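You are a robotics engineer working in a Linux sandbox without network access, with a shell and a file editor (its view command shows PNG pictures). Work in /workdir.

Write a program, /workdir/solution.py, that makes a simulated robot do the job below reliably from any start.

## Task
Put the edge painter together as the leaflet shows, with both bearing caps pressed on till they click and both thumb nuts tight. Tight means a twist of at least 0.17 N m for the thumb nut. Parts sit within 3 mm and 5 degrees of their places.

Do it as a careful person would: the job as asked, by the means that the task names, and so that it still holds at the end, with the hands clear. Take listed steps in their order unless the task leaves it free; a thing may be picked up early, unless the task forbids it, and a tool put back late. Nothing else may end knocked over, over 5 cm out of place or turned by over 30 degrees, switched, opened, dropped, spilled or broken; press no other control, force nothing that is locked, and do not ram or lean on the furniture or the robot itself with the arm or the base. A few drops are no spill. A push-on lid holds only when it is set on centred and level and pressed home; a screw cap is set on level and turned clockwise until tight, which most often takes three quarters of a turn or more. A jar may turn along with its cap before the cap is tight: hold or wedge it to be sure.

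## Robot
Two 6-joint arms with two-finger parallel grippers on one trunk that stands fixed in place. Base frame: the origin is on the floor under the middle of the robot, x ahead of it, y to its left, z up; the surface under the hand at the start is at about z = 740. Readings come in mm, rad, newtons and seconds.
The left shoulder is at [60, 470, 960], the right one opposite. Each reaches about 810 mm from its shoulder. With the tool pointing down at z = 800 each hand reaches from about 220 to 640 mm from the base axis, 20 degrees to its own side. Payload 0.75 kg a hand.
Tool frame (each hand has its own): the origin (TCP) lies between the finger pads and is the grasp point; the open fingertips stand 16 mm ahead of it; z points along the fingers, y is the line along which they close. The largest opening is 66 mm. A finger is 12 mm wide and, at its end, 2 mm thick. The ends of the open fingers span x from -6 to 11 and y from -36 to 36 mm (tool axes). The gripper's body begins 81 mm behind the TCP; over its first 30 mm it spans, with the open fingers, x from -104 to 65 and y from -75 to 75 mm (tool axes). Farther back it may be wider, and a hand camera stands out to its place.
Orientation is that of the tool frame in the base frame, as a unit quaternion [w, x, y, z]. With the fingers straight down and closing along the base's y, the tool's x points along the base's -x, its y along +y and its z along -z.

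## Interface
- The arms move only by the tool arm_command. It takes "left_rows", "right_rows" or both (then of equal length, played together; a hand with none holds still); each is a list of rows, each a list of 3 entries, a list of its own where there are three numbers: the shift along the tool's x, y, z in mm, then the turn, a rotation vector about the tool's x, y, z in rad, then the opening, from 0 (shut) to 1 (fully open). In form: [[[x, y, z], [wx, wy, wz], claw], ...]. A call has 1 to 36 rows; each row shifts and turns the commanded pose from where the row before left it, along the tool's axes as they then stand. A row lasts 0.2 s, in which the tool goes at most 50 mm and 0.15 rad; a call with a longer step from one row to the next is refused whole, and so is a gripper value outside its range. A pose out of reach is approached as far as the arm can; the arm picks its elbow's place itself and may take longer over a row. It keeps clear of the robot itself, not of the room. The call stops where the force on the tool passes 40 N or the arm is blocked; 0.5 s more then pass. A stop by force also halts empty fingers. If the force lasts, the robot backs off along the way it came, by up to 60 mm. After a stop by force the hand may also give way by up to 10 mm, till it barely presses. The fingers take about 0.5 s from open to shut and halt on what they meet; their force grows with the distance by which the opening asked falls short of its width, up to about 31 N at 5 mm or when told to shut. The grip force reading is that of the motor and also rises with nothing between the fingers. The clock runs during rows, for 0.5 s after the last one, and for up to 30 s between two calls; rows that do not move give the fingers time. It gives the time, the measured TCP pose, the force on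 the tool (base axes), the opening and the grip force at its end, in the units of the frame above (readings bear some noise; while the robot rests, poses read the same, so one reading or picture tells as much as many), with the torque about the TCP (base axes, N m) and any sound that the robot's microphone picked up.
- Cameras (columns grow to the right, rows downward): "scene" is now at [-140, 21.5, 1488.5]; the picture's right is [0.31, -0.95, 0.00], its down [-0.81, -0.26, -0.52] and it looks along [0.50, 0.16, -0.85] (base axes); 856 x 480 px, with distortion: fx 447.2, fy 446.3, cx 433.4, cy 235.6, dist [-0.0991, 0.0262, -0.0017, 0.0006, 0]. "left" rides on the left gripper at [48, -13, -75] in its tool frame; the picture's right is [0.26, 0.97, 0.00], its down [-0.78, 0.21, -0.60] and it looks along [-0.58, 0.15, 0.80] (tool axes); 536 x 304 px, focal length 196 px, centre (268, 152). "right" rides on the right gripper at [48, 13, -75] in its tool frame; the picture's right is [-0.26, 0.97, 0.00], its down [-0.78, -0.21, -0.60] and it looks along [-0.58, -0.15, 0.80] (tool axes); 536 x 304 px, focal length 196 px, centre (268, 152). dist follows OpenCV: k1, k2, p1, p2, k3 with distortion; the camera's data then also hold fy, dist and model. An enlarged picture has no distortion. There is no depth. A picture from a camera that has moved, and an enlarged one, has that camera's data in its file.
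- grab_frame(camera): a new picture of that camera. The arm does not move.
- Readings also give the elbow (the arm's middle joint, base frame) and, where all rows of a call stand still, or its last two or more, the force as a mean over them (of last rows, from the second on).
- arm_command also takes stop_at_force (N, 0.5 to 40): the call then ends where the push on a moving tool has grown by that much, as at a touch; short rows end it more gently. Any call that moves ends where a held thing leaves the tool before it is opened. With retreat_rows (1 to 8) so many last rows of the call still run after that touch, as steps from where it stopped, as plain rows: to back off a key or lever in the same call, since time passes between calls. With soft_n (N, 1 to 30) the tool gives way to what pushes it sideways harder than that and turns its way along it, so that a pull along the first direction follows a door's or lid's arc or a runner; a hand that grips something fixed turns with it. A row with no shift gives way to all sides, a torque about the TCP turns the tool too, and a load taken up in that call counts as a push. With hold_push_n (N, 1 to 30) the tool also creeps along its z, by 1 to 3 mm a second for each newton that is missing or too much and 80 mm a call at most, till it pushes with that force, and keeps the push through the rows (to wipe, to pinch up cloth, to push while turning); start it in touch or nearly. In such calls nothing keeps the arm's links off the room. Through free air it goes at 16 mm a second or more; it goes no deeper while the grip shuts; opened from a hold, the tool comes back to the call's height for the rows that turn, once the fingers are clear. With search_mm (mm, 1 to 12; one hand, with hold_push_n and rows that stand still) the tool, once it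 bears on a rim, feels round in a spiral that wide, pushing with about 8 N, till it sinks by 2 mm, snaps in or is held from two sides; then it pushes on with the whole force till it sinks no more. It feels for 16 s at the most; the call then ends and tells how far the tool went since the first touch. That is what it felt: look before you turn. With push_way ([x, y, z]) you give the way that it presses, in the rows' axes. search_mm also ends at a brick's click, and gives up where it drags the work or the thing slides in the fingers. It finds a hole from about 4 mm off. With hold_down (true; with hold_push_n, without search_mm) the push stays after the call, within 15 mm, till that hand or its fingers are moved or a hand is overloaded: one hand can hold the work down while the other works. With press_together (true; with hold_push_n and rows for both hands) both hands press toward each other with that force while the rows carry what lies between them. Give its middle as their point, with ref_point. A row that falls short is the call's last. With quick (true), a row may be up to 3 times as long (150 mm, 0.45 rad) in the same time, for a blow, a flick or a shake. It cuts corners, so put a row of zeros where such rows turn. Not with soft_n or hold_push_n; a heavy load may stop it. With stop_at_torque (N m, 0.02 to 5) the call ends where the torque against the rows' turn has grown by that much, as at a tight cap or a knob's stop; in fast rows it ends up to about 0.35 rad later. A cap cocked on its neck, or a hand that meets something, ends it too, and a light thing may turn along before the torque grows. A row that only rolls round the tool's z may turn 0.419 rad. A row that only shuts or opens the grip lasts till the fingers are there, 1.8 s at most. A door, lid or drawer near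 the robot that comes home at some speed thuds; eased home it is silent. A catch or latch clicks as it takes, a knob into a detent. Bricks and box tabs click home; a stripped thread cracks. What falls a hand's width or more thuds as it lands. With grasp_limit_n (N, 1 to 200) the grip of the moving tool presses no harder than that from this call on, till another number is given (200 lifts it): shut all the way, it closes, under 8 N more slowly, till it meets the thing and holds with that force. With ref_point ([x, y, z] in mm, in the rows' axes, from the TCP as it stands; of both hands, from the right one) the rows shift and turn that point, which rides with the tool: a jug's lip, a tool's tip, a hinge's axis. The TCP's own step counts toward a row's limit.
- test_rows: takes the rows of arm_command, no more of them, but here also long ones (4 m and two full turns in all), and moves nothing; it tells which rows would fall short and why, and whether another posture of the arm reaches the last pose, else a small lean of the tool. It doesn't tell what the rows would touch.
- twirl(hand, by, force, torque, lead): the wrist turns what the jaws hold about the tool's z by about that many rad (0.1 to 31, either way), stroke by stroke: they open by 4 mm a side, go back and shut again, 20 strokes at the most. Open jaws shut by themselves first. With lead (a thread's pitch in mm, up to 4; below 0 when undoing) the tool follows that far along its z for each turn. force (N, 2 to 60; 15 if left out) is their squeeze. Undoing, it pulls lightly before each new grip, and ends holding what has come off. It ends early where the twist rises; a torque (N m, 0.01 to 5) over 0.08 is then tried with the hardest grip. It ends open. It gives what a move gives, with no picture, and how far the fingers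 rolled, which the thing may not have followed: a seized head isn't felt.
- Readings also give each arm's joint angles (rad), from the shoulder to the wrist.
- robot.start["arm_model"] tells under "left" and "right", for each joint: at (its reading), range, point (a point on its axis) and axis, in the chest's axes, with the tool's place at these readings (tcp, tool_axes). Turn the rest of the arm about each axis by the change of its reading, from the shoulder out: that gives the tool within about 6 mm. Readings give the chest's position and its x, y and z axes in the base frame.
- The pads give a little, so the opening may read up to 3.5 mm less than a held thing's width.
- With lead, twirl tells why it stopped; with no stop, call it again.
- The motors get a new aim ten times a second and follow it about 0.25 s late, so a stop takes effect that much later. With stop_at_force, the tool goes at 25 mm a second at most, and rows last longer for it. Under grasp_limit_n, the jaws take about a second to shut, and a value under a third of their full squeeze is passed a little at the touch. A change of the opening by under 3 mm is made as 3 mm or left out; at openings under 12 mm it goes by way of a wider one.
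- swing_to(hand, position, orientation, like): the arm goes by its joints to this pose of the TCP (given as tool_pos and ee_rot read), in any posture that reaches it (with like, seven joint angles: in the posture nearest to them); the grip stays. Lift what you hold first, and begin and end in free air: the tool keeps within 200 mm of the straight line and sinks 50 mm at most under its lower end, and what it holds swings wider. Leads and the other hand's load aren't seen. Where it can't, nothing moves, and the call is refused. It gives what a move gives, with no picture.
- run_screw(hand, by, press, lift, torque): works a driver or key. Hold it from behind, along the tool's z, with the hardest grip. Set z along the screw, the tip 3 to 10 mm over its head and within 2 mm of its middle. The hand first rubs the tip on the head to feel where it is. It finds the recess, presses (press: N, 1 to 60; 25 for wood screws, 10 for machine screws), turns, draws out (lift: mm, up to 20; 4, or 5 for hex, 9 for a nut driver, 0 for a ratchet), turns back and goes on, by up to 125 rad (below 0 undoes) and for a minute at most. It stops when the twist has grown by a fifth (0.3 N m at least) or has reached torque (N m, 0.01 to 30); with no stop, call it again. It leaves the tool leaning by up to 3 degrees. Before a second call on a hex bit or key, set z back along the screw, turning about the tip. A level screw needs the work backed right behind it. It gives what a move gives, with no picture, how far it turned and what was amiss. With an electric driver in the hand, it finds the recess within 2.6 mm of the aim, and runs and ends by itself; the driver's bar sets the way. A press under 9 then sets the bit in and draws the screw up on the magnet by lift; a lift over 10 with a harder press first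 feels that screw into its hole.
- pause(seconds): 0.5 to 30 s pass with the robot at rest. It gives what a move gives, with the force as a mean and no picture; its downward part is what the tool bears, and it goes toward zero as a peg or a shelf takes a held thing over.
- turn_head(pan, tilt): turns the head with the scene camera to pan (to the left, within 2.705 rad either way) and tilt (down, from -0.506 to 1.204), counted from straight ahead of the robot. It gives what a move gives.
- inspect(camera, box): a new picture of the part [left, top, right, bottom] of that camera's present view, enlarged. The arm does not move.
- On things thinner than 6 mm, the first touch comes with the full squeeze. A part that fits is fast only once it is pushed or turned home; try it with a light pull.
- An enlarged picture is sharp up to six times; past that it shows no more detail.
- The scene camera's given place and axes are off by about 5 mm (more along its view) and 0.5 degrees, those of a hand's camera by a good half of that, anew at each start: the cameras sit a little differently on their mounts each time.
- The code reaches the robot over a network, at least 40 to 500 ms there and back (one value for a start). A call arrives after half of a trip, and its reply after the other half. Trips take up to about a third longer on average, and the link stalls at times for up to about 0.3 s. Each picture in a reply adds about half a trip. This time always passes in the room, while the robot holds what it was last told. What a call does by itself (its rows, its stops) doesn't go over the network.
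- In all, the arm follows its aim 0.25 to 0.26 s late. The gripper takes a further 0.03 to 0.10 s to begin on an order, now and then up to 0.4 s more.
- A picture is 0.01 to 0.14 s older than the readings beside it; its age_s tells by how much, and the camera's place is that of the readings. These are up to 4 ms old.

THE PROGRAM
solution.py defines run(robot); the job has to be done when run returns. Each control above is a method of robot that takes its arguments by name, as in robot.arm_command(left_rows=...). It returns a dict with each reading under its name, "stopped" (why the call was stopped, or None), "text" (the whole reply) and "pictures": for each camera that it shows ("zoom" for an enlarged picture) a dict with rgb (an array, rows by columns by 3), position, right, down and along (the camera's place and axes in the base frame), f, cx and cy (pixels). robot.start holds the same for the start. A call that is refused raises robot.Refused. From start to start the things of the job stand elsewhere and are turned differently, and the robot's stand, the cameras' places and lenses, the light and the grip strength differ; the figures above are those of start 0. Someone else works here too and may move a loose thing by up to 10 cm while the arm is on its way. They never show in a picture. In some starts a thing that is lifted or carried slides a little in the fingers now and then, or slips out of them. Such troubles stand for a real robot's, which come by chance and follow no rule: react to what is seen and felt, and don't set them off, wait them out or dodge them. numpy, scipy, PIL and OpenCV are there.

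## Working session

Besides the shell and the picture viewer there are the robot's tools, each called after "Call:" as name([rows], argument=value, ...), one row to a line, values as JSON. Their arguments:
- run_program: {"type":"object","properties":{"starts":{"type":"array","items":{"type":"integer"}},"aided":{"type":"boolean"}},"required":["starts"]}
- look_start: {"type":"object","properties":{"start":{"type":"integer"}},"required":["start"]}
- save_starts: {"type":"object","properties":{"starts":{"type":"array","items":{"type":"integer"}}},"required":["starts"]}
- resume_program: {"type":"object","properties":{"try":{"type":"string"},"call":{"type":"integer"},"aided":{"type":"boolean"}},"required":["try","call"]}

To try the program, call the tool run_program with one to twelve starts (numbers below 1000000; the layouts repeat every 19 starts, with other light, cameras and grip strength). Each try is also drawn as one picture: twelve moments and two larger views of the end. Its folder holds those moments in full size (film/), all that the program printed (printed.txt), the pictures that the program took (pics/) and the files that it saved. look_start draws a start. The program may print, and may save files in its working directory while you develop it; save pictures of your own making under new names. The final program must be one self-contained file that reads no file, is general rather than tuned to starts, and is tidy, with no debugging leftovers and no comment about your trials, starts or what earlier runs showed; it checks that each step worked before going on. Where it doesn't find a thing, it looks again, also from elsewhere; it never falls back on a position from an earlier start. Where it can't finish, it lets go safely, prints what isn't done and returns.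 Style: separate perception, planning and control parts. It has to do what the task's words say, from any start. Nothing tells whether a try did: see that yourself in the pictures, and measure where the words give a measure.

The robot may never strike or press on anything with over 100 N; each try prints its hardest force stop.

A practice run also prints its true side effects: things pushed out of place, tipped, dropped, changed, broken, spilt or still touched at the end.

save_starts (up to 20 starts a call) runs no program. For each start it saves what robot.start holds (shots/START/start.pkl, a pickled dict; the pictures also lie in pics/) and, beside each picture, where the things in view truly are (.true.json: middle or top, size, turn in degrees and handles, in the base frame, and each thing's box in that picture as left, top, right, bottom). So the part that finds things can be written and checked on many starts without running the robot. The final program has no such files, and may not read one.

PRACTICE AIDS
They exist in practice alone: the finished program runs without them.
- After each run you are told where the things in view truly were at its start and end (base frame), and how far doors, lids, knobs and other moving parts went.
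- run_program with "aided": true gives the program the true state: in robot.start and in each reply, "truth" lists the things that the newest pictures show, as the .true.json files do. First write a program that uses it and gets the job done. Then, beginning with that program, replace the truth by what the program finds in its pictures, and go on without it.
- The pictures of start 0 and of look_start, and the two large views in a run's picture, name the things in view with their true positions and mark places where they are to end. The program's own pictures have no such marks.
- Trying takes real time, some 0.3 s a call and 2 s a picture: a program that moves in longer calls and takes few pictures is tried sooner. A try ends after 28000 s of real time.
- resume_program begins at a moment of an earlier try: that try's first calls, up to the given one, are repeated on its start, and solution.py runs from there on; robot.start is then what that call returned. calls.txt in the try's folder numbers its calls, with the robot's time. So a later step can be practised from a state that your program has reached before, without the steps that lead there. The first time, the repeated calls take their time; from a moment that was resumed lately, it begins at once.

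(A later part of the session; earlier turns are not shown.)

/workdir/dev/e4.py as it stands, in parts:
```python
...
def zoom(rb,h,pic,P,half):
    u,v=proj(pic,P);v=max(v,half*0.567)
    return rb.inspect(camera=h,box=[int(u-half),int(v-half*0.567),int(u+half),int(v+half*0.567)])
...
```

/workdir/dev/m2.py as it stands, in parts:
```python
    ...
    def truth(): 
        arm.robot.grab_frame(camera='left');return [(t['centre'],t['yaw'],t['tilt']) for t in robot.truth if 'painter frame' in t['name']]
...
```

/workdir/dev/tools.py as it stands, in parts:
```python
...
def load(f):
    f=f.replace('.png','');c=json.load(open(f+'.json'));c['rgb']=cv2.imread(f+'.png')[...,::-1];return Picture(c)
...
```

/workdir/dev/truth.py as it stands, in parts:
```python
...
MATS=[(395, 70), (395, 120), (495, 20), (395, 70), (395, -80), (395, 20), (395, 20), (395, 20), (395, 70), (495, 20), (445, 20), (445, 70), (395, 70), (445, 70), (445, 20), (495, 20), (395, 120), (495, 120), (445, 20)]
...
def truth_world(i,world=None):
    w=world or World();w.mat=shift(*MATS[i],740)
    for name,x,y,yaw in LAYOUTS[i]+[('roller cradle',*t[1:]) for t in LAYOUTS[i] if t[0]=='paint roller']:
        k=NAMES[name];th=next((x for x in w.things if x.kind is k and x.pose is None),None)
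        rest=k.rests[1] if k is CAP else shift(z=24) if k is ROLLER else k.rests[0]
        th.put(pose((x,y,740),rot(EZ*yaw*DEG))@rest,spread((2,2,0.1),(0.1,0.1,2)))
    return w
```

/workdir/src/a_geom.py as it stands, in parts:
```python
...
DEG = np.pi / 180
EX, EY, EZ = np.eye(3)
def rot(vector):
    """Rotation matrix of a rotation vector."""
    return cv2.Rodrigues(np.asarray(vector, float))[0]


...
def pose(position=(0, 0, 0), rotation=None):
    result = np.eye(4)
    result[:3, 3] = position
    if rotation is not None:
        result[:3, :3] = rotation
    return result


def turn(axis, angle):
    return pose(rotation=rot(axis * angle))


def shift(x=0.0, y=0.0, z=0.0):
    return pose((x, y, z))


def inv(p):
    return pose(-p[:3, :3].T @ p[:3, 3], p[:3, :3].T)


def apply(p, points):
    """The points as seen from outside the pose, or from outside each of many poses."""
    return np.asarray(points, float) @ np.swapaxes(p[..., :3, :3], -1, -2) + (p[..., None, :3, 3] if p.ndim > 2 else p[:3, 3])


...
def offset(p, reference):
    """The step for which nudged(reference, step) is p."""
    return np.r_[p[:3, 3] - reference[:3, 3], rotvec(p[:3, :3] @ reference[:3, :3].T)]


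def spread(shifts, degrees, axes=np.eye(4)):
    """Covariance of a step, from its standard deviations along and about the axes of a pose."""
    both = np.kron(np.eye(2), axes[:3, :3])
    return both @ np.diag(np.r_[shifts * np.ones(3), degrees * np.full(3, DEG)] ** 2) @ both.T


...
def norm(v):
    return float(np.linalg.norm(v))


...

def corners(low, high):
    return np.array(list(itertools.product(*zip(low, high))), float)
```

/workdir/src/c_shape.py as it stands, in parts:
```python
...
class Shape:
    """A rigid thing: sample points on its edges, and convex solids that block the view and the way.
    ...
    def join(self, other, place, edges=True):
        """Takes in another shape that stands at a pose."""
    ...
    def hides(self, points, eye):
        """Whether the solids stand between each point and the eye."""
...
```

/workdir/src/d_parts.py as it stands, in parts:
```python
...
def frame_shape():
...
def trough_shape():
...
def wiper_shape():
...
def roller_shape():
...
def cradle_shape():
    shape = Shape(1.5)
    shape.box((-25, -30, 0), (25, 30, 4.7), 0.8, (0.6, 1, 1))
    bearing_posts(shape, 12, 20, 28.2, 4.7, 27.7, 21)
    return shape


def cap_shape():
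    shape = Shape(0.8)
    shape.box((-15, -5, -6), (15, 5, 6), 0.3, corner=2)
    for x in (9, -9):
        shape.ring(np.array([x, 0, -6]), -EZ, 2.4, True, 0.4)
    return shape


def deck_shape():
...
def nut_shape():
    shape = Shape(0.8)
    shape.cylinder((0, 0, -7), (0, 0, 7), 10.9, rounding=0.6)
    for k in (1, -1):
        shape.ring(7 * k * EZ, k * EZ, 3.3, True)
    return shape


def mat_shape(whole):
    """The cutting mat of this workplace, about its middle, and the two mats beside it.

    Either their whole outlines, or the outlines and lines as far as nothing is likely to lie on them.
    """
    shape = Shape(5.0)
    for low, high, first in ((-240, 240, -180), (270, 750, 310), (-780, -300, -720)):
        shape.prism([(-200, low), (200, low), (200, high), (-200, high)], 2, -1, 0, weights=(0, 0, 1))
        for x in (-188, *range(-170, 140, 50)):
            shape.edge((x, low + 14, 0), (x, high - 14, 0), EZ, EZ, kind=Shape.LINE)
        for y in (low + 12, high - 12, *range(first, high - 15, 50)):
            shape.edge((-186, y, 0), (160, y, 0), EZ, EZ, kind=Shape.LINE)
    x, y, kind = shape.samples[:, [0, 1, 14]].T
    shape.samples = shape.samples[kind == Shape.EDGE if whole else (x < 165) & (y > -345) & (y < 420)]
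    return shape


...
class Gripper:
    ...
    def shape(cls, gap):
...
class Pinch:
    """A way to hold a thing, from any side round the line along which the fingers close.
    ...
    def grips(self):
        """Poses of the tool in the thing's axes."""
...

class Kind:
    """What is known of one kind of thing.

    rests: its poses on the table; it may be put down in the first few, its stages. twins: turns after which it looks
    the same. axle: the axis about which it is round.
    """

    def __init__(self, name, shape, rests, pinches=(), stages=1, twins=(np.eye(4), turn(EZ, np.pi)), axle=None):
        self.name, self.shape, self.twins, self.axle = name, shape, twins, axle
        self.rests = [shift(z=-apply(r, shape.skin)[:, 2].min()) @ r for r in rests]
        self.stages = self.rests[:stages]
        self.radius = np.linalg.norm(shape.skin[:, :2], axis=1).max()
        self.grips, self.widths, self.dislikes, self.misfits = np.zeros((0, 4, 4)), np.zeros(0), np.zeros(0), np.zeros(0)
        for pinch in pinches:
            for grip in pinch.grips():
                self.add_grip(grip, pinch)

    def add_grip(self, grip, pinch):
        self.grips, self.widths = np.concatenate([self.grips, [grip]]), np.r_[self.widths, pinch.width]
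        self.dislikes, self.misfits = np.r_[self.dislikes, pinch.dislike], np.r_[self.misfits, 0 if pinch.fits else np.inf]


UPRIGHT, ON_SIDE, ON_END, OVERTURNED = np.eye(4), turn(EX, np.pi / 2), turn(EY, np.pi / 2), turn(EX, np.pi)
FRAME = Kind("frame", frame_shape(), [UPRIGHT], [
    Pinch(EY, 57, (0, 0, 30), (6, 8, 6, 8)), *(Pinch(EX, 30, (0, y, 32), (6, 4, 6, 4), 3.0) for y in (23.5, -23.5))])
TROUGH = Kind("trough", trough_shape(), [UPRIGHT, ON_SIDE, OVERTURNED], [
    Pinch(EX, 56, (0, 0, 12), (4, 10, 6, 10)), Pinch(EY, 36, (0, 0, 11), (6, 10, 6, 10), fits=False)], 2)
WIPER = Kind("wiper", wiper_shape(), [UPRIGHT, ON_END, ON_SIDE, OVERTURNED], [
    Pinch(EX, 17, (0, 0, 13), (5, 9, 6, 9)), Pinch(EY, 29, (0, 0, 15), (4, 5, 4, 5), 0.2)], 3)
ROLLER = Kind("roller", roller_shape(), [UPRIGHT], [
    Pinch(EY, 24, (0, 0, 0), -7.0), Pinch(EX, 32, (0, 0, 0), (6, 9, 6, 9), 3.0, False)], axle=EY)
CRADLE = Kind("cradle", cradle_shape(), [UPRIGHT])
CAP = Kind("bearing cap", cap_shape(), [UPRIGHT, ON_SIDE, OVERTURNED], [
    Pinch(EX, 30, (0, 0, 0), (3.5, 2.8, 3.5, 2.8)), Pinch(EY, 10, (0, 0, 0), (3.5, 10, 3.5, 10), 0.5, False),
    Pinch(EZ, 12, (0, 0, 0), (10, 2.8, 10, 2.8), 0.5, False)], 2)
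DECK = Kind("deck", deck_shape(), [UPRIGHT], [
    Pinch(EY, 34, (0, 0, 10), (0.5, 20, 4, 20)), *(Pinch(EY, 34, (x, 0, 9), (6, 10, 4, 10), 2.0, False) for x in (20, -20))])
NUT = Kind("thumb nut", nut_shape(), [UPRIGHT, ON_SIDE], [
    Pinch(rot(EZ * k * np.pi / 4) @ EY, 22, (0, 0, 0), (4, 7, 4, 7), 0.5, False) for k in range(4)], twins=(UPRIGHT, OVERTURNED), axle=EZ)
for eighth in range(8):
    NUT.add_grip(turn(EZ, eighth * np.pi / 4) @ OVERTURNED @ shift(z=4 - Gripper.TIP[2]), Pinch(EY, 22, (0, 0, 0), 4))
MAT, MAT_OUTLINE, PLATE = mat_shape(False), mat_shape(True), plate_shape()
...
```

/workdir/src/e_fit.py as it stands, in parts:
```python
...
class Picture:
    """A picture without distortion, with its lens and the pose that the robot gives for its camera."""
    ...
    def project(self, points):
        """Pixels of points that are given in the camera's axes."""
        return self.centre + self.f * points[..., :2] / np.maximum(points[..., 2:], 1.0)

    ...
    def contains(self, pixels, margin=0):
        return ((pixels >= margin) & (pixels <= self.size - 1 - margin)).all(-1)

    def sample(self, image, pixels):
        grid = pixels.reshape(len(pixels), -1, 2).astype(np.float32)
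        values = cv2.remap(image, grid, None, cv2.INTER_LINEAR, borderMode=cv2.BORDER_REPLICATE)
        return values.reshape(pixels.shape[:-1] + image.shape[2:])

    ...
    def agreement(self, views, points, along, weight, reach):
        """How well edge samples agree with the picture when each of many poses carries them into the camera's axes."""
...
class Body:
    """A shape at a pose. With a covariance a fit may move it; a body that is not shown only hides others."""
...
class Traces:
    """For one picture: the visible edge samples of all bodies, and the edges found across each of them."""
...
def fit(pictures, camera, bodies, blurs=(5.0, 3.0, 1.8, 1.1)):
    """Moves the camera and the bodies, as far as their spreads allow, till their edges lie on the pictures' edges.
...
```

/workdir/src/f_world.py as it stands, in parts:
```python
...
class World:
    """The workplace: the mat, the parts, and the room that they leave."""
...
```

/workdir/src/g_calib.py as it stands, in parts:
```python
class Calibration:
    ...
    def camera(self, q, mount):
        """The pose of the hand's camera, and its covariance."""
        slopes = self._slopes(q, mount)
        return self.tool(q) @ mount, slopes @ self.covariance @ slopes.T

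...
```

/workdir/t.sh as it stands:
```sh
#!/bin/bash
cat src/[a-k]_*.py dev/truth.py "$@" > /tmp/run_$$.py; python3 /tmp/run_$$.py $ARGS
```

View /workdir/v/a.png

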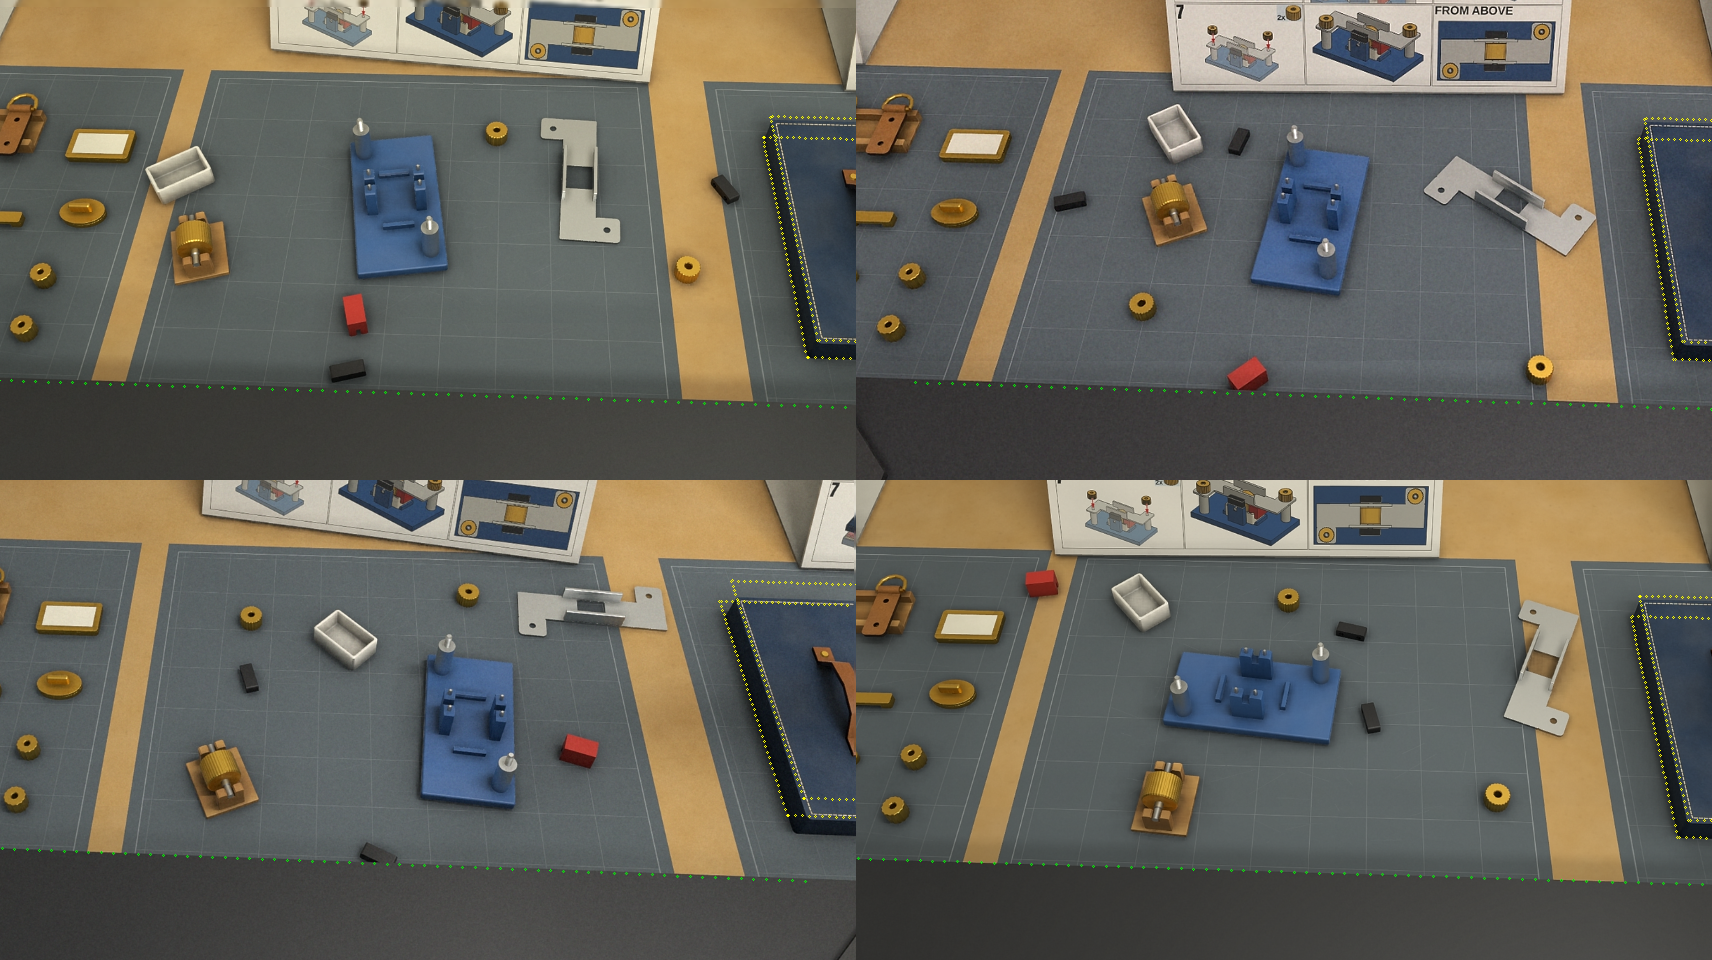

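```bash
cd /workdir && cp -r src old/src_c && python3 - <<'E'
p='src/d_parts.py';s=open(p).read()
s=s.replace("shape.samples[kind == Shape.EDGE if whole else","shape.samples[(kind == Shape.EDGE) & (x > -150) if whole else")
s=s.replace("Either their whole outlines, or the outlines and lines as far as nothing is likely to lie on them.","Either their far and side outlines, or the outlines and lines as far as nothing is likely to lie on them.")
a=s.index("class Kind:");b=s.index("for eighth in range(8):")
s=s[:a]+'''class Kind:
    """What is known of one kind of thing.

    colour: its brightness, redness and yellowness against the mat's, and their tolerances. rests: its poses on the
    table, the likeliest first; it may be put down in the first few, its stages. twins: turns after which it looks the
    same. axle: the axis about which it is round.
    """

    def __init__(self, name, shape, colour, rests, pinches=(), stages=1, twins=(np.eye(4), turn(EZ, np.pi)), axle=None):
        self.name, self.shape, self.colour, self.twins, self.axle = name, shape, np.array(colour), twins, axle
        self.rests = [shift(z=-apply(r, shape.skin)[:, 2].min()) @ r for r in rests]
        self.stages = self.rests[:stages]
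        self.radius = np.linalg.norm(shape.skin[:, :2], axis=1).max()
        self.grips, self.widths, self.dislikes, self.misfits = np.zeros((0, 4, 4)), np.zeros(0), np.zeros(0), np.zeros(0)
        for pinch in pinches:
            for grip in pinch.grips():
                self.add_grip(grip, pinch)

    def add_grip(self, grip, pinch):
        self.grips, self.widths = np.concatenate([self.grips, [grip]]), np.r_[self.widths, pinch.width]
        self.dislikes, self.misfits = np.r_[self.dislikes, pinch.dislike], np.r_[self.misfits, 0 if pinch.fits else np.inf]

    def headings(self, rest):
        """The turns about the vertical in which it looks different in this rest."""
        up = rest[2, :3]
        if self.axle is not None and abs(self.axle @ up) > 0.9:
            return [0.0]
        return np.arange(0, np.pi if self.axle is not None or abs(up[2]) > 0.9 else 2 * np.pi, min(4 / self.radius, np.pi / 14))


UPRIGHT, ON_SIDE, ON_END, OVERTURNED = np.eye(4), turn(EX, np.pi / 2), turn(EY, np.pi / 2), turn(EX, np.pi)
BLUE, WHITE = ((-0.1, -0.28, -0.34), (0.6, 0.13, 0.13)), ((0.55, 0.09, 0.09), (0.35, 0.13, 0.13))
RED, BLACK = ((-0.3, 1.1, 0.2), (0.9, 0.55, 0.3)), ((-1.0, 0.06, 0.04), (0.72, 0.12, 0.12))
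BRASS, WOOD = ((-0.1, 0.33, 1.1), (1.0, 0.2, 0.48)), ((-0.15, 0.37, 0.8), (0.6, 0.15, 0.33))
IN_CRADLE = shift(z=24)

FRAME = Kind("frame", frame_shape(), BLUE, [UPRIGHT], [
    Pinch(EY, 57, (0, 0, 30), (6, 8, 6, 8)), *(Pinch(EX, 30, (0, y, 32), (6, 4, 6, 4), 3.0) for y in (23.5, -23.5))])
TROUGH = Kind("trough", trough_shape(), WHITE, [UPRIGHT, ON_SIDE, OVERTURNED], [
    Pinch(EX, 56, (0, 0, 12), (4, 10, 6, 10)), Pinch(EY, 36, (0, 0, 11), (6, 10, 6, 10), fits=False)], 2)
WIPER = Kind("wiper", wiper_shape(), RED, [UPRIGHT, ON_END, ON_SIDE, OVERTURNED], [
    Pinch(EX, 17, (0, 0, 13), (5, 9, 6, 9)), Pinch(EY, 29, (0, 0, 15), (4, 5, 4, 5), 0.2)], 3)
ROLLER = Kind("roller", roller_shape(), BRASS, [UPRIGHT], [
    Pinch(EY, 24, (0, 0, 0), -7.0), Pinch(EX, 32, (0, 0, 0), (6, 9, 6, 9), 3.0, False)], axle=EY)
CRADLE = Kind("cradle", cradle_shape(), WOOD, [UPRIGHT])
FULL_CRADLE = Kind("cradle", cradle_shape().join(ROLLER.shape, IN_CRADLE), WOOD, [UPRIGHT])
CAP = Kind("bearing cap", cap_shape(), BLACK, [ON_SIDE, UPRIGHT, OVERTURNED], [
    Pinch(EX, 30, (0, 0, 0), (3.5, 2.8, 3.5, 2.8)), Pinch(EY, 10, (0, 0, 0), (3.5, 10, 3.5, 10), 0.5, False),
    Pinch(EZ, 12, (0, 0, 0), (10, 2.8, 10, 2.8), 0.5, False)], 2)
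DECK = Kind("deck", deck_shape(), WHITE, [UPRIGHT], [
    Pinch(EY, 34, (0, 0, 10), (0.5, 20, 4, 20)), *(Pinch(EY, 34, (x, 0, 9), (6, 10, 4, 10), 2.0, False) for x in (20, -20))])
NUT = Kind("thumb nut", nut_shape(), BRASS, [UPRIGHT, ON_SIDE], [
    Pinch(rot(EZ * k * np.pi / 4) @ EY, 22, (0, 0, 0), (4, 7, 4, 7), 0.5, False) for k in range(4)], twins=(UPRIGHT, OVERTURNED), axle=EZ)
'''+s[b:]
open(p,'w').write(s)
p='dev/truth.py';s=open(p).read()
s=s.replace("rest=k.rests[1] if k is CAP else shift(z=24) if k is ROLLER else k.rests[0]","rest=shift(z=24) if k is ROLLER else k.rests[0]")
open(p,'w').write(s)
E
cat > src/g_find.py <<'E'


class Finder:
    """Searches one picture for loose things: first for their colours, then for their edges."""
    STEP, SURE = 2.0, 0.56
    AREA = np.stack(np.meshgrid(np.arange(-214, 200, STEP), np.arange(-400, 380, STEP), 0.0), -1)[:, :, 0]

    def __init__(self, picture, camera, mat, hiders):
        self.picture, self.camera, self.mat = picture, camera, mat
        self.hiders = [Body(b.shape, b.pose, shown=False) for b in hiders]
        self.view = inv(camera.pose @ picture.drift)
        bare = apply(mat, self.AREA[85:-75:5, 15:-20:5].reshape(-1, 3))
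        bare = bare[self._in_view(bare)]
        grey = np.median(self._at(picture.rgb, bare) if len(bare) > 20 else picture.rgb.reshape(-1, 3), 0)
        red, green, blue = np.moveaxis(np.log((cv2.GaussianBlur(picture.rgb, (0, 0), 0.8) + 6) / (grey + 6)), -1, 0)
        self.colours = np.dstack([(red + green + blue) / 3, red - green, green - blue])

    def _at(self, image, points):
        pixels = self.picture.project(apply(self.view, points))
        return self.picture.sample(image, pixels if points.ndim > 2 else pixels[None]).reshape(points.shape[:-1] + image.shape[2:])

    def _in_view(self, points):
        seen = apply(self.view, points)
        visible = (seen[:, 2] > 25) & self.picture.contains(self.picture.project(seen))
        for body in self.hiders + [self.camera] * (self.camera.shape is not None):
            keep = np.flatnonzero(visible)
            visible[keep] = ~body.shape.hides(apply(inv(body.pose), points[keep]), inv(self.view @ body.pose)[:3, 3])
        return visible

    def _likeness(self, kind):
        return np.exp(-0.7 * (((self.colours - kind.colour[0]) / kind.colour[1]) ** 4).sum(2)).astype(np.float32)

    def seeds(self, kind, count):
        """The points of the table round which most of the kind's colour is seen."""
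        height = min(apply(kind.rests[0], kind.shape.skin)[:, 2].mean(), 12)
        points = apply(self.mat, self.AREA + height * EZ)
        plan = self._at(self._likeness(kind), points)
        coloured = plan > 0.3
        coloured[coloured] = self._in_view(points[coloured])
        plan, size = plan * coloured, kind.radius / self.STEP
        heat = cv2.GaussianBlur(plan, (0, 0), 0.5 * size) - 0.5 * cv2.GaussianBlur(plan, (0, 0), 1.2 * size)
        seeds = []
        while len(seeds) < count and heat.max() > 0.04:
            row, column = np.unravel_index(heat.argmax(), heat.shape)
            seeds.append(points[row, column] - height * EZ)
            cv2.circle(heat, (int(column), int(row)), int(size) + 1, 0.0, -1)
        return seeds

    def _guesses(self, kind, rest, seed):
        """The two poses near the seed in which the edges of a thing in this rest agree best with the picture."""
        span = 6 + 0.25 * kind.radius
        steps = np.linspace(-span, span, 2 * int(span / 2.2) + 1)
        shifts = np.array([shift(x, y) for x in steps for y in steps])
        reach = int(np.clip(2.2 * self.picture.f / apply(self.view, seed)[2], 2, 10))
        stride = 1 + len(kind.shape.samples) // 250
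        middle = (apply(rest, kind.shape.skin).max(0) + apply(rest, kind.shape.skin).min(0)) * (0.5, 0.5, 0)
        options = []
        for yaw in kind.headings(rest):
            place = pose(seed, rot(EZ * yaw)) @ pose(-middle) @ rest
            trace = Traces(self.picture, self.camera, [Body(kind.shape, place)] + self.hiders, 0, stride)
            if len(trace.body) > 10:
                scores = self.picture.agreement(self.view @ shifts @ place, trace.points, trace.direction, trace.weight, reach)
                options.append((scores.max(), shifts[scores.argmax()] @ place))
        return [place for _, place in sorted(options, key=lambda option: -option[0])[:2]]

    def _coloured(self, body, likeness):
        """The share of the body's visible faces that has its colour."""
        points = apply(body.pose, 0.75 * body.shape.skin + 0.25 * body.shape.skin.mean(0))
        points = points[self._in_view(points)]
        return self._at(likeness, points).mean() if len(points) else 0.0

    def best(self, kind, seeds):
        """The fitted body that suits the picture best, or None if there is no convincing one."""
        likeness, best, best_score = self._likeness(kind), None, self.SURE
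        for seed, (rank, rest) in itertools.product(seeds, enumerate(kind.rests)):
            for guess in self._guesses(kind, rest, seed):
                body = Body(kind.shape, guess, spread((4, 4, 0.1), (0.1, 0.1, 8)))
                fit([self.picture], self.camera, [body] + self.hiders, (3.0, 1.8, 1.1))
                score = body.support * body.count / (body.count + 4) - 0.5 * max(0.4 - self._coloured(body, likeness), 0) - 0.03 * (rank > 0)
                note("   guess", kind.name, rank, apply(inv(self.mat), body.pose[:3, 3]), body.support, body.count, self._coloured(body, likeness), score)
                if score > best_score:
                    best, best_score = body, score
        return best

    def take(self, kind, count=6):
        """Finds one thing of the kind, which from then on hides others."""
        body = self.best(kind, self.seeds(kind, count))
        if body:
            self.hiders.append(Body(body.shape, body.pose, shown=False))
        return body


def find_mat(picture):
    """The pose of this workplace's mat in a picture of the scene camera, roughly."""
    places = np.array([pose((x, y, World.TABLE), rot(EZ * yaw * DEG))
                       for x in range(320, 600, 6) for y in range(-220, 260, 6) for yaw in range(-8, 9, 2)])
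    samples = MAT_OUTLINE.samples[::3]
    return places[picture.agreement(inv(picture.camera) @ places, samples[:, :3], samples[:, 3:6], samples[:, 13], 3).argmax()]
E
cat > dev/t16.py <<'E'
GUESS=[]
def note(*a): GUESS.append(a[1:])
for i in map(int,sys.argv[1:]):
    t0=time.time();d=pickle.load(open(f'data/one{i}.pkl','rb'));whole,zoom=Picture(d['full']),Picture(d['zoom']);zoom.drift=inv(whole.camera)@zoom.camera
    m=find_mat(whole)
    cam=Body(None,whole.camera,spread((5,5,7),0.5,whole.camera));mat=Body(MAT,m,spread((12,12,0.1),(0.05,0.05,1.5)));plate=Body(PLATE,np.eye(4),shown=False)
    out=Body(MAT_OUTLINE,m,spread((12,12,0.1),(0.05,0.05,1.5)))
    fit([whole],cam,[out,plate],(4,2.5,1.5));mat.pose=out.pose
    fit([whole,zoom],cam,[mat,plate],(3,1.8,1.1))
    w=truth_world(i);fix=mat.pose@inv(w.mat)
    F=Finder(zoom,Body(None,cam.pose),mat.pose,[plate]);res=[]
    for k,n in ((FRAME,2),(FULL_CRADLE,4),(DECK,3),(TROUGH,3),(WIPER,2),(NUT,7),(NUT,6),(CAP,5),(CAP,5)):
        GUESS.clear();b=F.take(k,n)
        tr=[fix@t.pose for t in w.things if t.kind.name==k.name]
        wrong=max([g[-1] for g in GUESS if min(norm((apply(mat.pose,g[2])-t[:3,3])[:2]) for t in tr)>8],default=0)
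        if b is None: res.append('%s NONE(%.2f)'%(k.name[:5],max([g[-1] for g in GUESS],default=0)));continue
        t=min(tr,key=lambda t:norm(t[:3,3]-b.pose[:3,3]));e=min(norm(offset(b.pose@tw,t)[3:]) for tw in ([turn(EX,a*np.pi/2)@tw for a in range(4) for tw in k.twins] if k is CAP else k.twins))
        best=max(GUESS,key=lambda g:g[-1])
        res.append('%s%s %.1f/%.0f %.2f/%.2f'%(k.name[-4:],'*' if best[1] else '',norm(t[:3,3]-b.pose[:3,3]),0 if k is NUT else e/DEG,best[-1],wrong))
    print(i,'%.2f'%mat.support,np.round(mat.pose[:2,3]-MATS[i]),'|'.join(res),'%.0fs'%(time.time()-t0),flush=True)
E
export OMP_NUM_THREADS=1; (ARGS="0 1 2 3 4 5 6 7 8 9" ./t.sh dev/t16.py > /tmp/a.txt 2>&1 & ARGS="10 11 12 13 14 15 16 17 18" ./t.sh dev/t16.py > /tmp/b.txt 2>&1; wait); cat /tmp/a.txt /tmp/b.txt
```

```text
0 0.67 [-0.  5.] rame 0.8/0 0.78/0.39|adle 0.6/1 0.78/0.35|deck 0.1/0 0.83/0.42|ough 0.8/0 0.83/0.80|iper 0.1/1 0.84/0.66| nut 0.3/0 0.83/0.82| nut 456.4/0 0.82/0.82| cap 0.5/1 0.84/0.66| cap 0.5/0 0.83/0.66 8s
1 0.67 [-1. -2.] rame 0.5/0 0.74/0.40|adle 0.7/0 0.78/0.48|deck NONE(0.47)|ough* 184.3/93 0.61/0.61|iper 0.1/1 0.83/0.65| nut 0.3/0 0.83/0.81| nut 220.9/0 0.81/0.81| cap 0.7/1 0.84/0.71| cap 0.3/1 0.82/0.71 7s
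2 0.67 [ 2. -1.] rame 0.8/0 0.77/0.37|adle 0.3/0 0.77/0.26|deck 0.6/0 0.83/0.39|ough 0.7/1 0.74/0.63|iper 0.5/1 0.83/0.53| nut 469.5/0 0.82/0.82| nut 0.3/0 0.81/0.76| cap 0.5/0 0.84/0.60| cap 1.0/0 0.71/0.60 7s
3 0.65 [-4.  5.] rame 0.6/0 0.78/0.38|adle 0.2/0 0.79/0.38|deck 0.1/0 0.83/0.49|ough 0.9/0 0.82/0.77|iper 0.7/0 0.84/0.53| nut 482.9/0 0.81/0.81| nut 0.3/0 0.81/0.65| cap 0.5/0 0.84/0.63| cap 193.6/75 0.66/0.66 7s
4 0.66 [ 2. -3.] rame 0.9/0 0.77/0.41|adle 0.5/0 0.77/0.29|deck 0.4/0 0.81/0.37|ough 2.7/0 0.77/0.64|iper 0.4/0 0.84/0.69| nut 0.5/0 0.83/0.76| nut 0.6/0 0.83/0.76| cap 0.8/1 0.81/0.53| cap 0.5/0 0.77/0.53 8s
5 0.66 [ 1. -5.] rame 0.1/0 0.76/0.34|adle 0.2/0 0.76/0.37|deck 0.9/0 0.80/0.45|ough 0.4/0 0.81/0.61|iper 0.5/2 0.84/0.57| nut 286.8/0 0.83/0.83| nut 270.8/0 0.83/0.83| cap 0.8/0 0.83/0.44| cap 1.1/0 0.82/0.48 8s
6 0.68 [-7. -1.] rame 0.3/0 0.80/0.39|adle 0.3/0 0.78/0.30|deck 0.3/0 0.81/0.34|ough* 488.5/106 0.68/0.68|iper 0.1/1 0.83/0.66| nut 414.4/0 0.83/0.83| nut 0.1/0 0.83/0.78| cap 0.5/0 0.84/0.53| cap 0.8/0 0.73/0.53 8s
7 0.66 [1. 1.] rame 0.8/0 0.74/0.38|adle 0.5/0 0.79/0.30|deck 0.7/0 0.82/0.38|ough 0.4/0 0.82/0.66|iper 0.7/0 0.82/0.67| nut 484.9/0 0.83/0.83| nut 0.2/0 0.83/0.81| cap 0.8/0 0.84/0.56| cap 0.2/0 0.83/0.56 7s
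8 0.67 [ 3. -4.] rame 0.3/0 0.79/0.31|adle 0.7/0 0.78/0.36|deck 0.2/0 0.81/0.42|ough 0.3/1 0.82/0.70|iper 0.3/1 0.83/0.61| nut 0.4/0 0.82/0.80| nut 0.5/0 0.81/0.80| cap 0.6/0 0.83/0.57| cap 0.5/1 0.83/0.57 7s
9 0.68 [-4. -7.] rame 0.4/0 0.79/0.38|adle 0.9/0 0.76/0.26|deck 0.2/0 0.82/0.40|ough 0.5/1 0.80/0.74|iper 0.4/2 0.82/0.72| nut 0.5/0 0.83/0.83| nut 287.5/0 0.83/0.83| cap 0.2/0 0.83/0.59| cap 0.7/0 0.82/0.59 7s
10 0.70 [-6.  2.] rame 0.7/0 0.73/0.41|adle 0.5/0 0.77/0.33|deck 0.7/0 0.82/0.46|ough 0.4/1 0.82/0.64|iper 0.4/0 0.84/0.56| nut 0.1/0 0.83/0.83| nut 394.5/0 0.83/0.83| cap 0.4/1 0.82/0.55| cap 0.7/0 0.74/0.55 8s
11 0.68 [-2. -1.] rame 0.4/0 0.78/0.37|adle 0.7/0 0.76/0.31|deck 0.4/0 0.82/0.42|ough* 158.7/180 0.62/0.62|iper 0.8/1 0.84/0.75| nut 0.2/0 0.83/0.82| nut 540.8/0 0.82/0.82| cap 0.4/1 0.84/0.63| cap 0.6/1 0.77/0.63 7s
12 0.67 [-2. -8.] rame 0.7/0 0.78/0.15|adle 0.5/0 0.77/0.31|deck 0.6/0 0.82/0.43|ough 0.8/1 0.80/0.69|iper 0.5/0 0.82/0.74| nut 0.4/0 0.84/0.83| nut 392.7/0 0.83/0.83| cap 0.3/0 0.84/0.64| cap 0.3/0 0.83/0.64 7s
13 0.69 [-4.  6.] rame 0.3/0 0.76/0.44|adle 0.2/0 0.79/0.40|deck 0.2/0 0.82/0.53|ough 0.3/1 0.79/0.66|iper 0.3/1 0.83/0.58| nut 0.3/0 0.83/0.82| nut 477.0/0 0.82/0.82| cap 0.2/0 0.83/0.67| cap* 115.5/72 0.69/0.69 7s
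14 0.64 [-12.   0.] rame 0.1/0 0.77/0.37|adle 0.9/0 0.76/0.39|deck 0.4/0 0.82/0.41|ough 1.1/0 0.81/0.77|iper 0.8/1 0.81/0.72| nut 325.6/0 0.82/0.82| nut 0.1/0 0.81/0.75| cap 0.4/0 0.83/0.57| cap 0.2/0 0.76/0.57 7s
15 0.67 [-1.  9.] rame 0.1/0 0.78/0.33|adle 0.5/1 0.77/0.41|deck 0.2/0 0.80/0.44|ough* 359.2/111 0.59/0.59|iper 0.6/0 0.84/0.65| nut 490.6/0 0.82/0.82| nut 0.8/0 0.81/0.80| cap 0.4/0 0.84/0.65| cap 0.4/0 0.83/0.65 8s
16 0.66 [2. 1.] rame 0.3/0 0.78/0.28|adle 0.6/0 0.77/0.24|deck 0.6/0 0.83/0.41|ough 0.3/0 0.82/0.64|iper 0.2/1 0.84/0.63| nut 0.3/0 0.83/0.82| nut 0.6/0 0.82/0.82| cap 0.3/0 0.83/0.70| cap 0.2/1 0.84/0.70 8s
17 0.68 [-0.  1.] rame 0.1/0 0.80/0.33|adle 0.4/1 0.77/0.39|deck 0.4/0 0.80/0.43|ough 0.7/0 0.77/0.57|iper 1.0/0 0.83/0.56| nut 301.3/0 0.82/0.82| nut 0.3/0 0.82/0.73| cap 0.5/0 0.83/0.72| cap 0.3/0 0.83/0.72 8s
18 0.69 [ 0. -8.] rame 0.3/0 0.81/0.34|adle 0.1/1 0.78/0.27|deck 0.6/0 0.83/0.46|ough* 120.0/180 0.60/0.60|iper 0.3/2 0.82/0.63| nut 0.1/0 0.83/0.81| nut 226.9/0 0.81/0.81| cap 0.4/1 0.84/0.45| cap 0.5/2 0.78/0.52 7s
```

```bash
cd /workdir && cat > dev/t17.py <<'E'
def note(*a): pass
ims=[]
for a in sys.argv[1:]:
    i,k=a.split(':');i=int(i);k=globals()[k]
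    d=pickle.load(open(f'data/one{i}.pkl','rb'));whole,zoom=Picture(d['full']),Picture(d['zoom']);zoom.drift=inv(whole.camera)@zoom.camera
    m=find_mat(whole)
    cam=Body(None,whole.camera,spread((5,5,7),0.5,whole.camera));mat=Body(MAT,m,spread((12,12,0.1),(0.05,0.05,1.5)));plate=Body(PLATE,np.eye(4),shown=False)
    out=Body(MAT_OUTLINE,m,spread((12,12,0.1),(0.05,0.05,1.5)))
    fit([whole],cam,[out,plate],(4,2.5,1.5));mat.pose=out.pose
    fit([whole,zoom],cam,[mat,plate],(3,1.8,1.1))
    F=Finder(zoom,Body(None,cam.pose),mat.pose,[plate])
    im=zoom.rgb[...,::-1]*0.6;im[...,1]+=100*F._likeness(k);im=np.ascontiguousarray(im.clip(0,255).astype('u1'))
    for n,s in enumerate(F.seeds(k,6)):
        p=zoom.project(apply(F.view,s));cv2.putText(im,str(n),(int(p[0]),int(p[1])),0,0.8,(0,0,255),2)
    ims.append(cv2.resize(im,(535,300),interpolation=cv2.INTER_AREA))
cv2.imwrite('v/a.png',np.vstack([np.hstack(ims[k:k+3]) for k in (0,3)]))
E
ARGS="1:DECK 6:TROUGH 11:TROUGH 18:TROUGH 3:CAP 13:CAP" ./t.sh dev/t17.py
```

```text
(no output)
```

View /workdir/v/a.png

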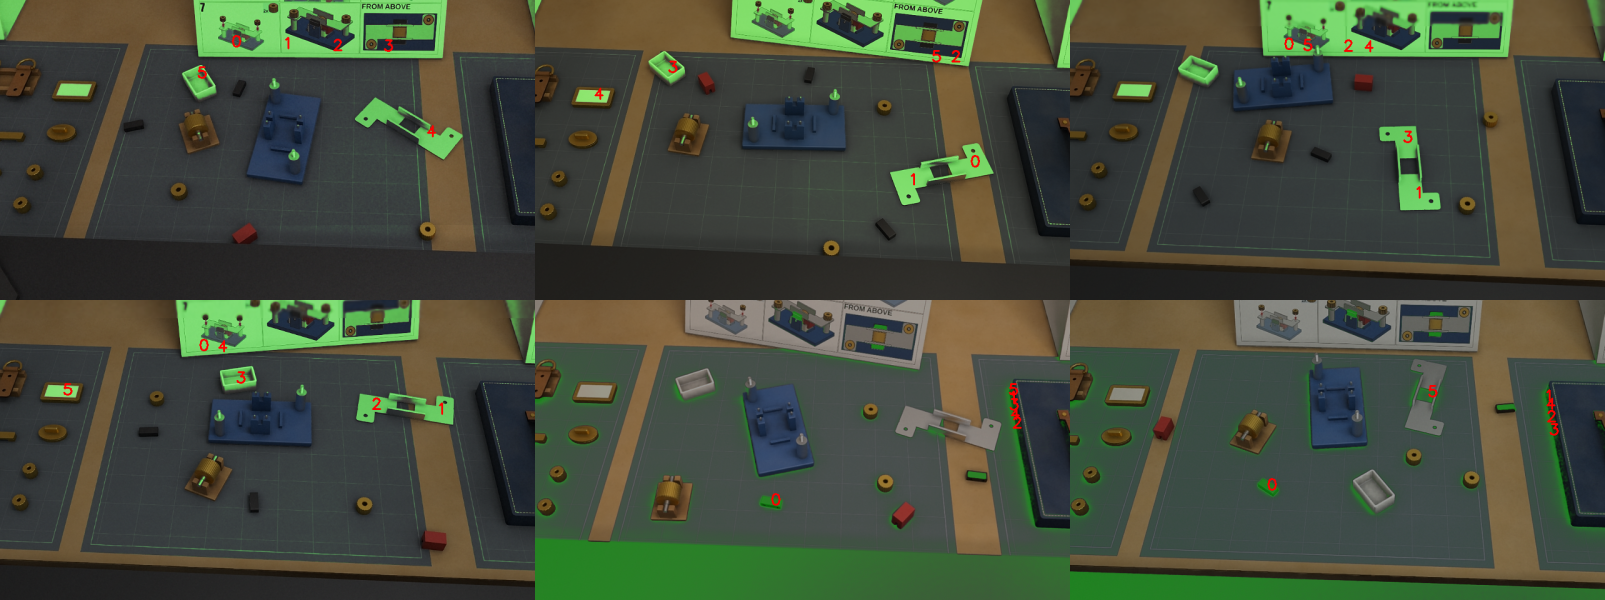

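```bash
cd /workdir && python3 - <<'E'
p='src/d_parts.py';s=open(p).read()
s=s.replace("((-1.0, 0.06, 0.04), (0.72, 0.12, 0.12))","((-1.0, 0.12, 0.12), (0.72, 0.2, 0.22))")
open(p,'w').write(s)
p='src/g_find.py';s=open(p).read()
s=s.replace("""    STEP, SURE = 2.0, 0.56
    AREA = np.stack(np.meshgrid(np.arange(-214, 200, STEP), np.arange(-400, 380, STEP), 0.0), -1)[:, :, 0]
""","""    STEP, SURE = 2.0, 0.55
    AREA = grid((-230, -380), (230, 350), STEP)
""")
s=s.replace("self.AREA[85:-75:5, 15:-20:5].reshape(-1, 3)","grid((-180, -220), (160, 220), 10).reshape(-1, 3)")
a=s.index("    def seeds(");b=s.index("    def _guesses")
s=s[:a]+'''    def seeds(self, kind, count):
        """The points of the table at which the kind's footprint best covers its colour."""
        height = min(apply(kind.rests[0], kind.shape.skin)[:, 2].mean(), 12)
        points = apply(self.mat, self.AREA + height * EZ)
        plan = self._at(self._likeness(kind), points)
        coloured = plan > 0.2
        coloured[coloured] = self._in_view(points[coloured])
        plan, heat = plan * coloured, np.zeros_like(plan)
        half = self.STEP * int(kind.radius / self.STEP + 8)
        cells = grid((-half, -half), (half, half), self.STEP)
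        for yaw in kind.headings(kind.rests[0])[::2]:
            back = inv(turn(EZ, yaw) @ kind.rests[0])
            inside = kind.shape.hides(apply(back, cells.reshape(-1, 3)), apply(back, 1e5 * EZ)).reshape(cells.shape[:2]).astype(np.float32)
            rim = cv2.dilate(inside, np.ones((11, 11))) - cv2.dilate(inside, np.ones((5, 5)))
            heat = np.maximum(heat, cv2.filter2D(plan, -1, inside / inside.sum() - rim / rim.sum()))
        heat[(self.AREA[..., 0] > 190) | (self.AREA[..., 1] > 312) | (self.AREA[..., 1] < -350)] = 0
        seeds, least = [], max(0.12, 0.25 * heat.max())
        while len(seeds) < count and heat.max() > least:
            row, column = np.unravel_index(heat.argmax(), heat.shape)
            seeds.append(points[row, column] - height * EZ)
            cv2.circle(heat, (int(column), int(row)), int(kind.radius / self.STEP) + 1, 0.0, -1)
        return seeds

'''+s[b:]
a=s.index("    def _coloured(");b=s.index("    def take(")
s=s[:a]+'''    def _overlap(self, body, likeness):
        """How well the body's silhouette and the patch of its colour cover each other, from 0 to 1."""
        eye, skin = inv(self.view)[:3, 3], apply(body.pose, body.shape.skin)
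        shadow = eye + (skin - eye) * (eye[2] - self.mat[2, 3]) / np.maximum(eye[2] - skin[:, 2:], 20)
        low, high = shadow.min(0)[:2] - 5, shadow.max(0)[:2] + 5
        points = grid(low, high, (high - low).max() / 45).reshape(-1, 3) + self.mat[2, 3] * EZ
        points = points[self._in_view(points)]
        if len(points) < 50:
            return 0.0
        covered, colour = body.shape.hides(apply(inv(body.pose), points), apply(inv(body.pose), eye)), self._at(likeness, points)
        return (covered * colour).sum() / (np.maximum(covered, colour).sum() + 1e-6)

    def best(self, kind, seeds):
        """The fitted body that suits the picture best, or None if there is no convincing one."""
        likeness, best, best_score = self._likeness(kind), None, self.SURE
        for seed, (rank, rest) in itertools.product(seeds, enumerate(kind.rests)):
            for guess in self._guesses(kind, rest, seed):
                body = Body(kind.shape, guess, spread((4, 4, 0.1), (0.1, 0.1, 8)))
                fit([self.picture], self.camera, [body] + self.hiders, (3.0, 1.8, 1.1))
                score = body.support * body.count / (body.count + 4) + 0.5 * (self._overlap(body, likeness) - 0.6) - 0.04 * (rank > 0)
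                note("   guess", kind.name, rank, apply(inv(self.mat), body.pose[:3, 3]), body.support, body.count, self._overlap(body, likeness), score)
                if score > best_score:
                    best, best_score = body, score
        return best

'''+s[b:]
open(p,'w').write(s)
p='src/a_geom.py';s=open(p).read()
s=s.replace('''def corners(low, high):
    return np.array(list(itertools.product(*zip(low, high))), float)
''','''def corners(low, high):
    return np.array(list(itertools.product(*zip(low, high))), float)


def grid(low, high, step):
    """Points of the plane z = 0, in rows of equal y."""
    return np.stack(np.meshgrid(*(np.arange(a, b + 1e-6, step) for a, b in zip(low, high)), 0.0), -1)[:, :, 0]
''')
open(p,'w').write(s)
p='dev/t16.py';s=open(p).read()
s=s.replace("for t in tr)>8]","for t in tr)>(25 if k in (TROUGH,WIPER,CAP) else 8)]").replace("(NUT,7),(NUT,6),(CAP,5),(CAP,5)","(NUT,4),(NUT,4),(CAP,4),(CAP,4)").replace("'%s%s %.1f/%.0f %.2f/%.2f'%(k.name[-4:],","'%s%s %.1f/%.0f %.2f/%.2f'%(k.name[-2:],")
open(p,'w').write(s)
E
export OMP_NUM_THREADS=1; (ARGS="0 1 2 3 4 5 6 7 8 9" ./t.sh dev/t16.py > /tmp/a.txt 2>&1 & ARGS="10 11 12 13 14 15 16 17 18" ./t.sh dev/t16.py > /tmp/b.txt 2>&1; wait); cat /tmp/a.txt /tmp/b.txt
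```

```text
0 0.67 [-0.  5.] me 0.8/0 0.89/0.30|le 0.6/1 0.81/0.19|ck 0.1/0 0.97/0.21|gh 0.8/0 0.91/0.30|er 0.1/1 0.98/0.00|ut 0.6/0 0.93/0.61|ut 0.3/0 0.83/0.61|ap 0.5/0 0.81/0.58|ap 0.5/0 0.71/0.58 11s
1 0.67 [-1. -2.] me 0.5/0 0.85/0.39|le 0.7/0 0.81/0.22|ck 0.8/1 0.87/0.31|gh 0.2/0 0.89/0.21|er 0.1/1 0.98/0.00|ut 0.5/0 0.91/0.60|ut 0.3/0 0.88/0.60|ap 0.7/1 0.79/0.54|ap 0.4/1 0.79/0.54 10s
2 0.67 [ 2. -1.] me 0.8/0 0.88/0.33|le 0.3/0 0.79/0.11|ck 0.6/0 0.90/0.17|gh 0.7/1 0.80/0.25|er 0.5/1 0.97/0.00|ut 0.4/0 0.92/0.60|ut 0.3/0 0.92/0.60|ap 0.5/0 0.80/0.40|ap 1.0/0 0.64/0.40 10s
3 0.65 [-4.  5.] me 0.6/0 0.90/0.36|le 0.2/0 0.80/0.23|ck 0.1/0 0.92/0.25|gh 0.9/0 0.90/0.24|er 0.8/1 0.97/0.00|ut 0.3/0 0.91/0.60|ut 0.1/0 0.90/0.60|ap 0.6/0 0.89/0.32|ap 0.6/0 0.80/0.49 10s
4 0.66 [ 2. -3.] me 0.9/0 0.85/0.34|le 0.5/0 0.76/0.19|ck 0.4/0 0.89/0.16|gh 2.7/1 0.73/0.27|er 0.3/1 0.93/0.00|ut 0.6/0 0.93/0.56|ut 0.5/0 0.93/0.56|ap 0.8/1 0.76/0.37|ap 0.5/0 0.70/0.37 11s
5 0.66 [ 1. -5.] me 0.1/0 0.87/0.25|le 0.2/0 0.79/0.18|ck 0.9/0 0.88/0.19|gh 0.4/0 0.91/0.28|er 0.5/2 0.98/0.00|ut 0.3/0 0.93/0.62|ut 0.3/0 0.91/0.62|ap 1.1/0 0.76/0.47|ap 0.8/0 0.75/0.47 11s
6 0.68 [-7. -1.] me 0.3/0 0.89/0.17|le 0.3/0 0.80/0.19|ck 0.3/0 0.92/0.28|gh 0.7/1 0.88/0.27|er 0.2/1 0.98/0.00|ut 0.2/0 0.93/0.56|ut 0.7/0 0.90/0.56|ap 0.5/0 0.77/0.61|ap 0.8/0 0.69/0.61 11s
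7 0.66 [1. 1.] me 0.8/0 0.85/0.33|le 0.5/0 0.79/0.19|ck 0.7/0 0.91/0.20|gh 0.4/0 0.92/0.24|er 0.8/0 0.97/0.00|ut 0.1/0 0.93/0.62|ut 0.4/0 0.91/0.62|ap 0.8/0 0.81/0.37|ap 0.2/0 0.79/0.37 10s
8 0.67 [ 3. -4.] me 0.3/0 0.88/0.25|le 0.7/0 0.79/0.20|ck 0.2/0 0.90/0.31|gh 0.3/1 0.90/0.24|er 0.3/1 0.98/0.00|ut 0.5/0 0.89/0.60|ut 0.4/0 0.84/0.60|ap 0.6/0 0.79/0.56|ap 0.5/1 0.79/0.56 10s
9 0.68 [-4. -7.] me 0.4/0 0.87/0.19|le 0.9/0 0.78/0.14|ck 0.2/0 0.90/0.26|gh 0.5/1 0.86/0.25|er 0.4/2 0.98/0.00|ut 0.5/0 0.94/0.63|ut 0.2/0 0.93/0.63|ap 0.2/0 0.78/0.59|ap 0.7/0 0.77/0.59 10s
10 0.70 [-6.  2.] me 0.8/0 0.83/0.32|le 0.5/0 0.77/0.17|ck 0.7/0 0.97/0.18|gh 0.4/0 0.90/0.33|er 0.4/1 0.97/0.00|ut 0.4/0 0.92/0.61|ut 0.2/0 0.81/0.61|ap 0.4/1 0.77/0.47|ap 0.7/0 0.63/0.47 10s
11 0.68 [-2. -1.] me 0.4/0 0.86/0.27|le 0.7/0 0.78/0.16|ck 0.4/0 0.95/0.17|gh 0.4/1 0.82/0.35|er 0.8/1 0.99/0.00|ut 0.3/0 0.91/0.59|ut 0.1/0 0.88/0.59|ap 0.4/1 0.80/0.61|ap 0.4/0 0.67/0.61 11s
12 0.67 [-2. -8.] me 0.7/0 0.88/0.20|le 0.4/0 0.77/0.13|ck 0.6/0 0.97/0.20|gh 0.8/0 0.87/0.39|er 0.5/0 0.96/0.22|ut 0.4/0 0.94/0.59|ut 0.7/0 0.90/0.59|ap 0.3/0 0.81/0.51|ap 0.2/0 0.77/0.51 11s
13 0.69 [-4.  6.] me 0.3/0 0.86/0.40|le 0.2/0 0.80/0.16|ck 0.3/0 0.93/0.31|gh 0.2/0 0.83/0.35|er 0.3/0 0.97/0.00|ut 0.4/0 0.92/0.62|ut 0.4/0 0.90/0.62|ap 0.2/0 0.90/0.51|ap 0.2/1 0.79/0.51 11s
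14 0.64 [-12.   0.] me 0.1/0 0.86/0.26|le 0.9/0 0.78/0.16|ck 0.4/0 0.92/0.39|gh 1.1/0 0.91/0.23|er 0.8/1 0.94/0.00|ut 0.1/0 0.90/0.57|ut 0.5/0 0.90/0.57|ap 0.4/0 0.80/0.49|ap 0.3/0 0.68/0.49 11s
15 0.67 [-1.  9.] me 0.1/0 0.88/0.29|le 0.5/1 0.79/0.16|ck 0.2/0 0.90/0.18|gh 1.0/0 0.90/0.30|er 0.6/0 0.99/0.34|ut 0.8/0 0.90/0.59|ut 0.3/0 0.82/0.59|ap 0.4/0 0.81/0.55|ap 0.4/0 0.80/0.55 10s
16 0.66 [2. 1.] me 0.4/0 0.86/0.29|le 0.6/0 0.78/0.14|ck 0.6/0 0.91/0.19|gh 0.3/0 0.92/0.25|er 0.1/1 0.95/0.00|ut 0.3/0 0.92/0.61|ut 0.6/0 0.92/0.61|ap 0.3/1 0.84/0.65|ap 0.3/0 0.79/0.65 11s
17 0.68 [-0.  1.] me 0.1/0 0.88/0.18|le 0.4/1 0.76/0.16|ck 0.4/0 0.91/0.29|gh 0.8/0 0.86/0.26|er 1.0/0 0.97/0.00|ut 0.3/0 0.91/0.61|ut 0.1/0 0.91/0.61|ap 0.5/0 0.78/0.54|ap 0.3/0 0.78/0.54 10s
18 0.69 [ 0. -8.] me 0.3/0 0.88/0.19|le 0.1/1 0.77/0.17|ck 0.6/0 0.90/0.16|gh 1.4/1 0.79/0.27|er 0.2/2 0.92/0.00|ut 0.1/0 0.93/0.61|ut 0.3/0 0.90/0.61|ap 0.4/1 0.81/0.46|ap 0.5/2 0.72/0.46 10s
```

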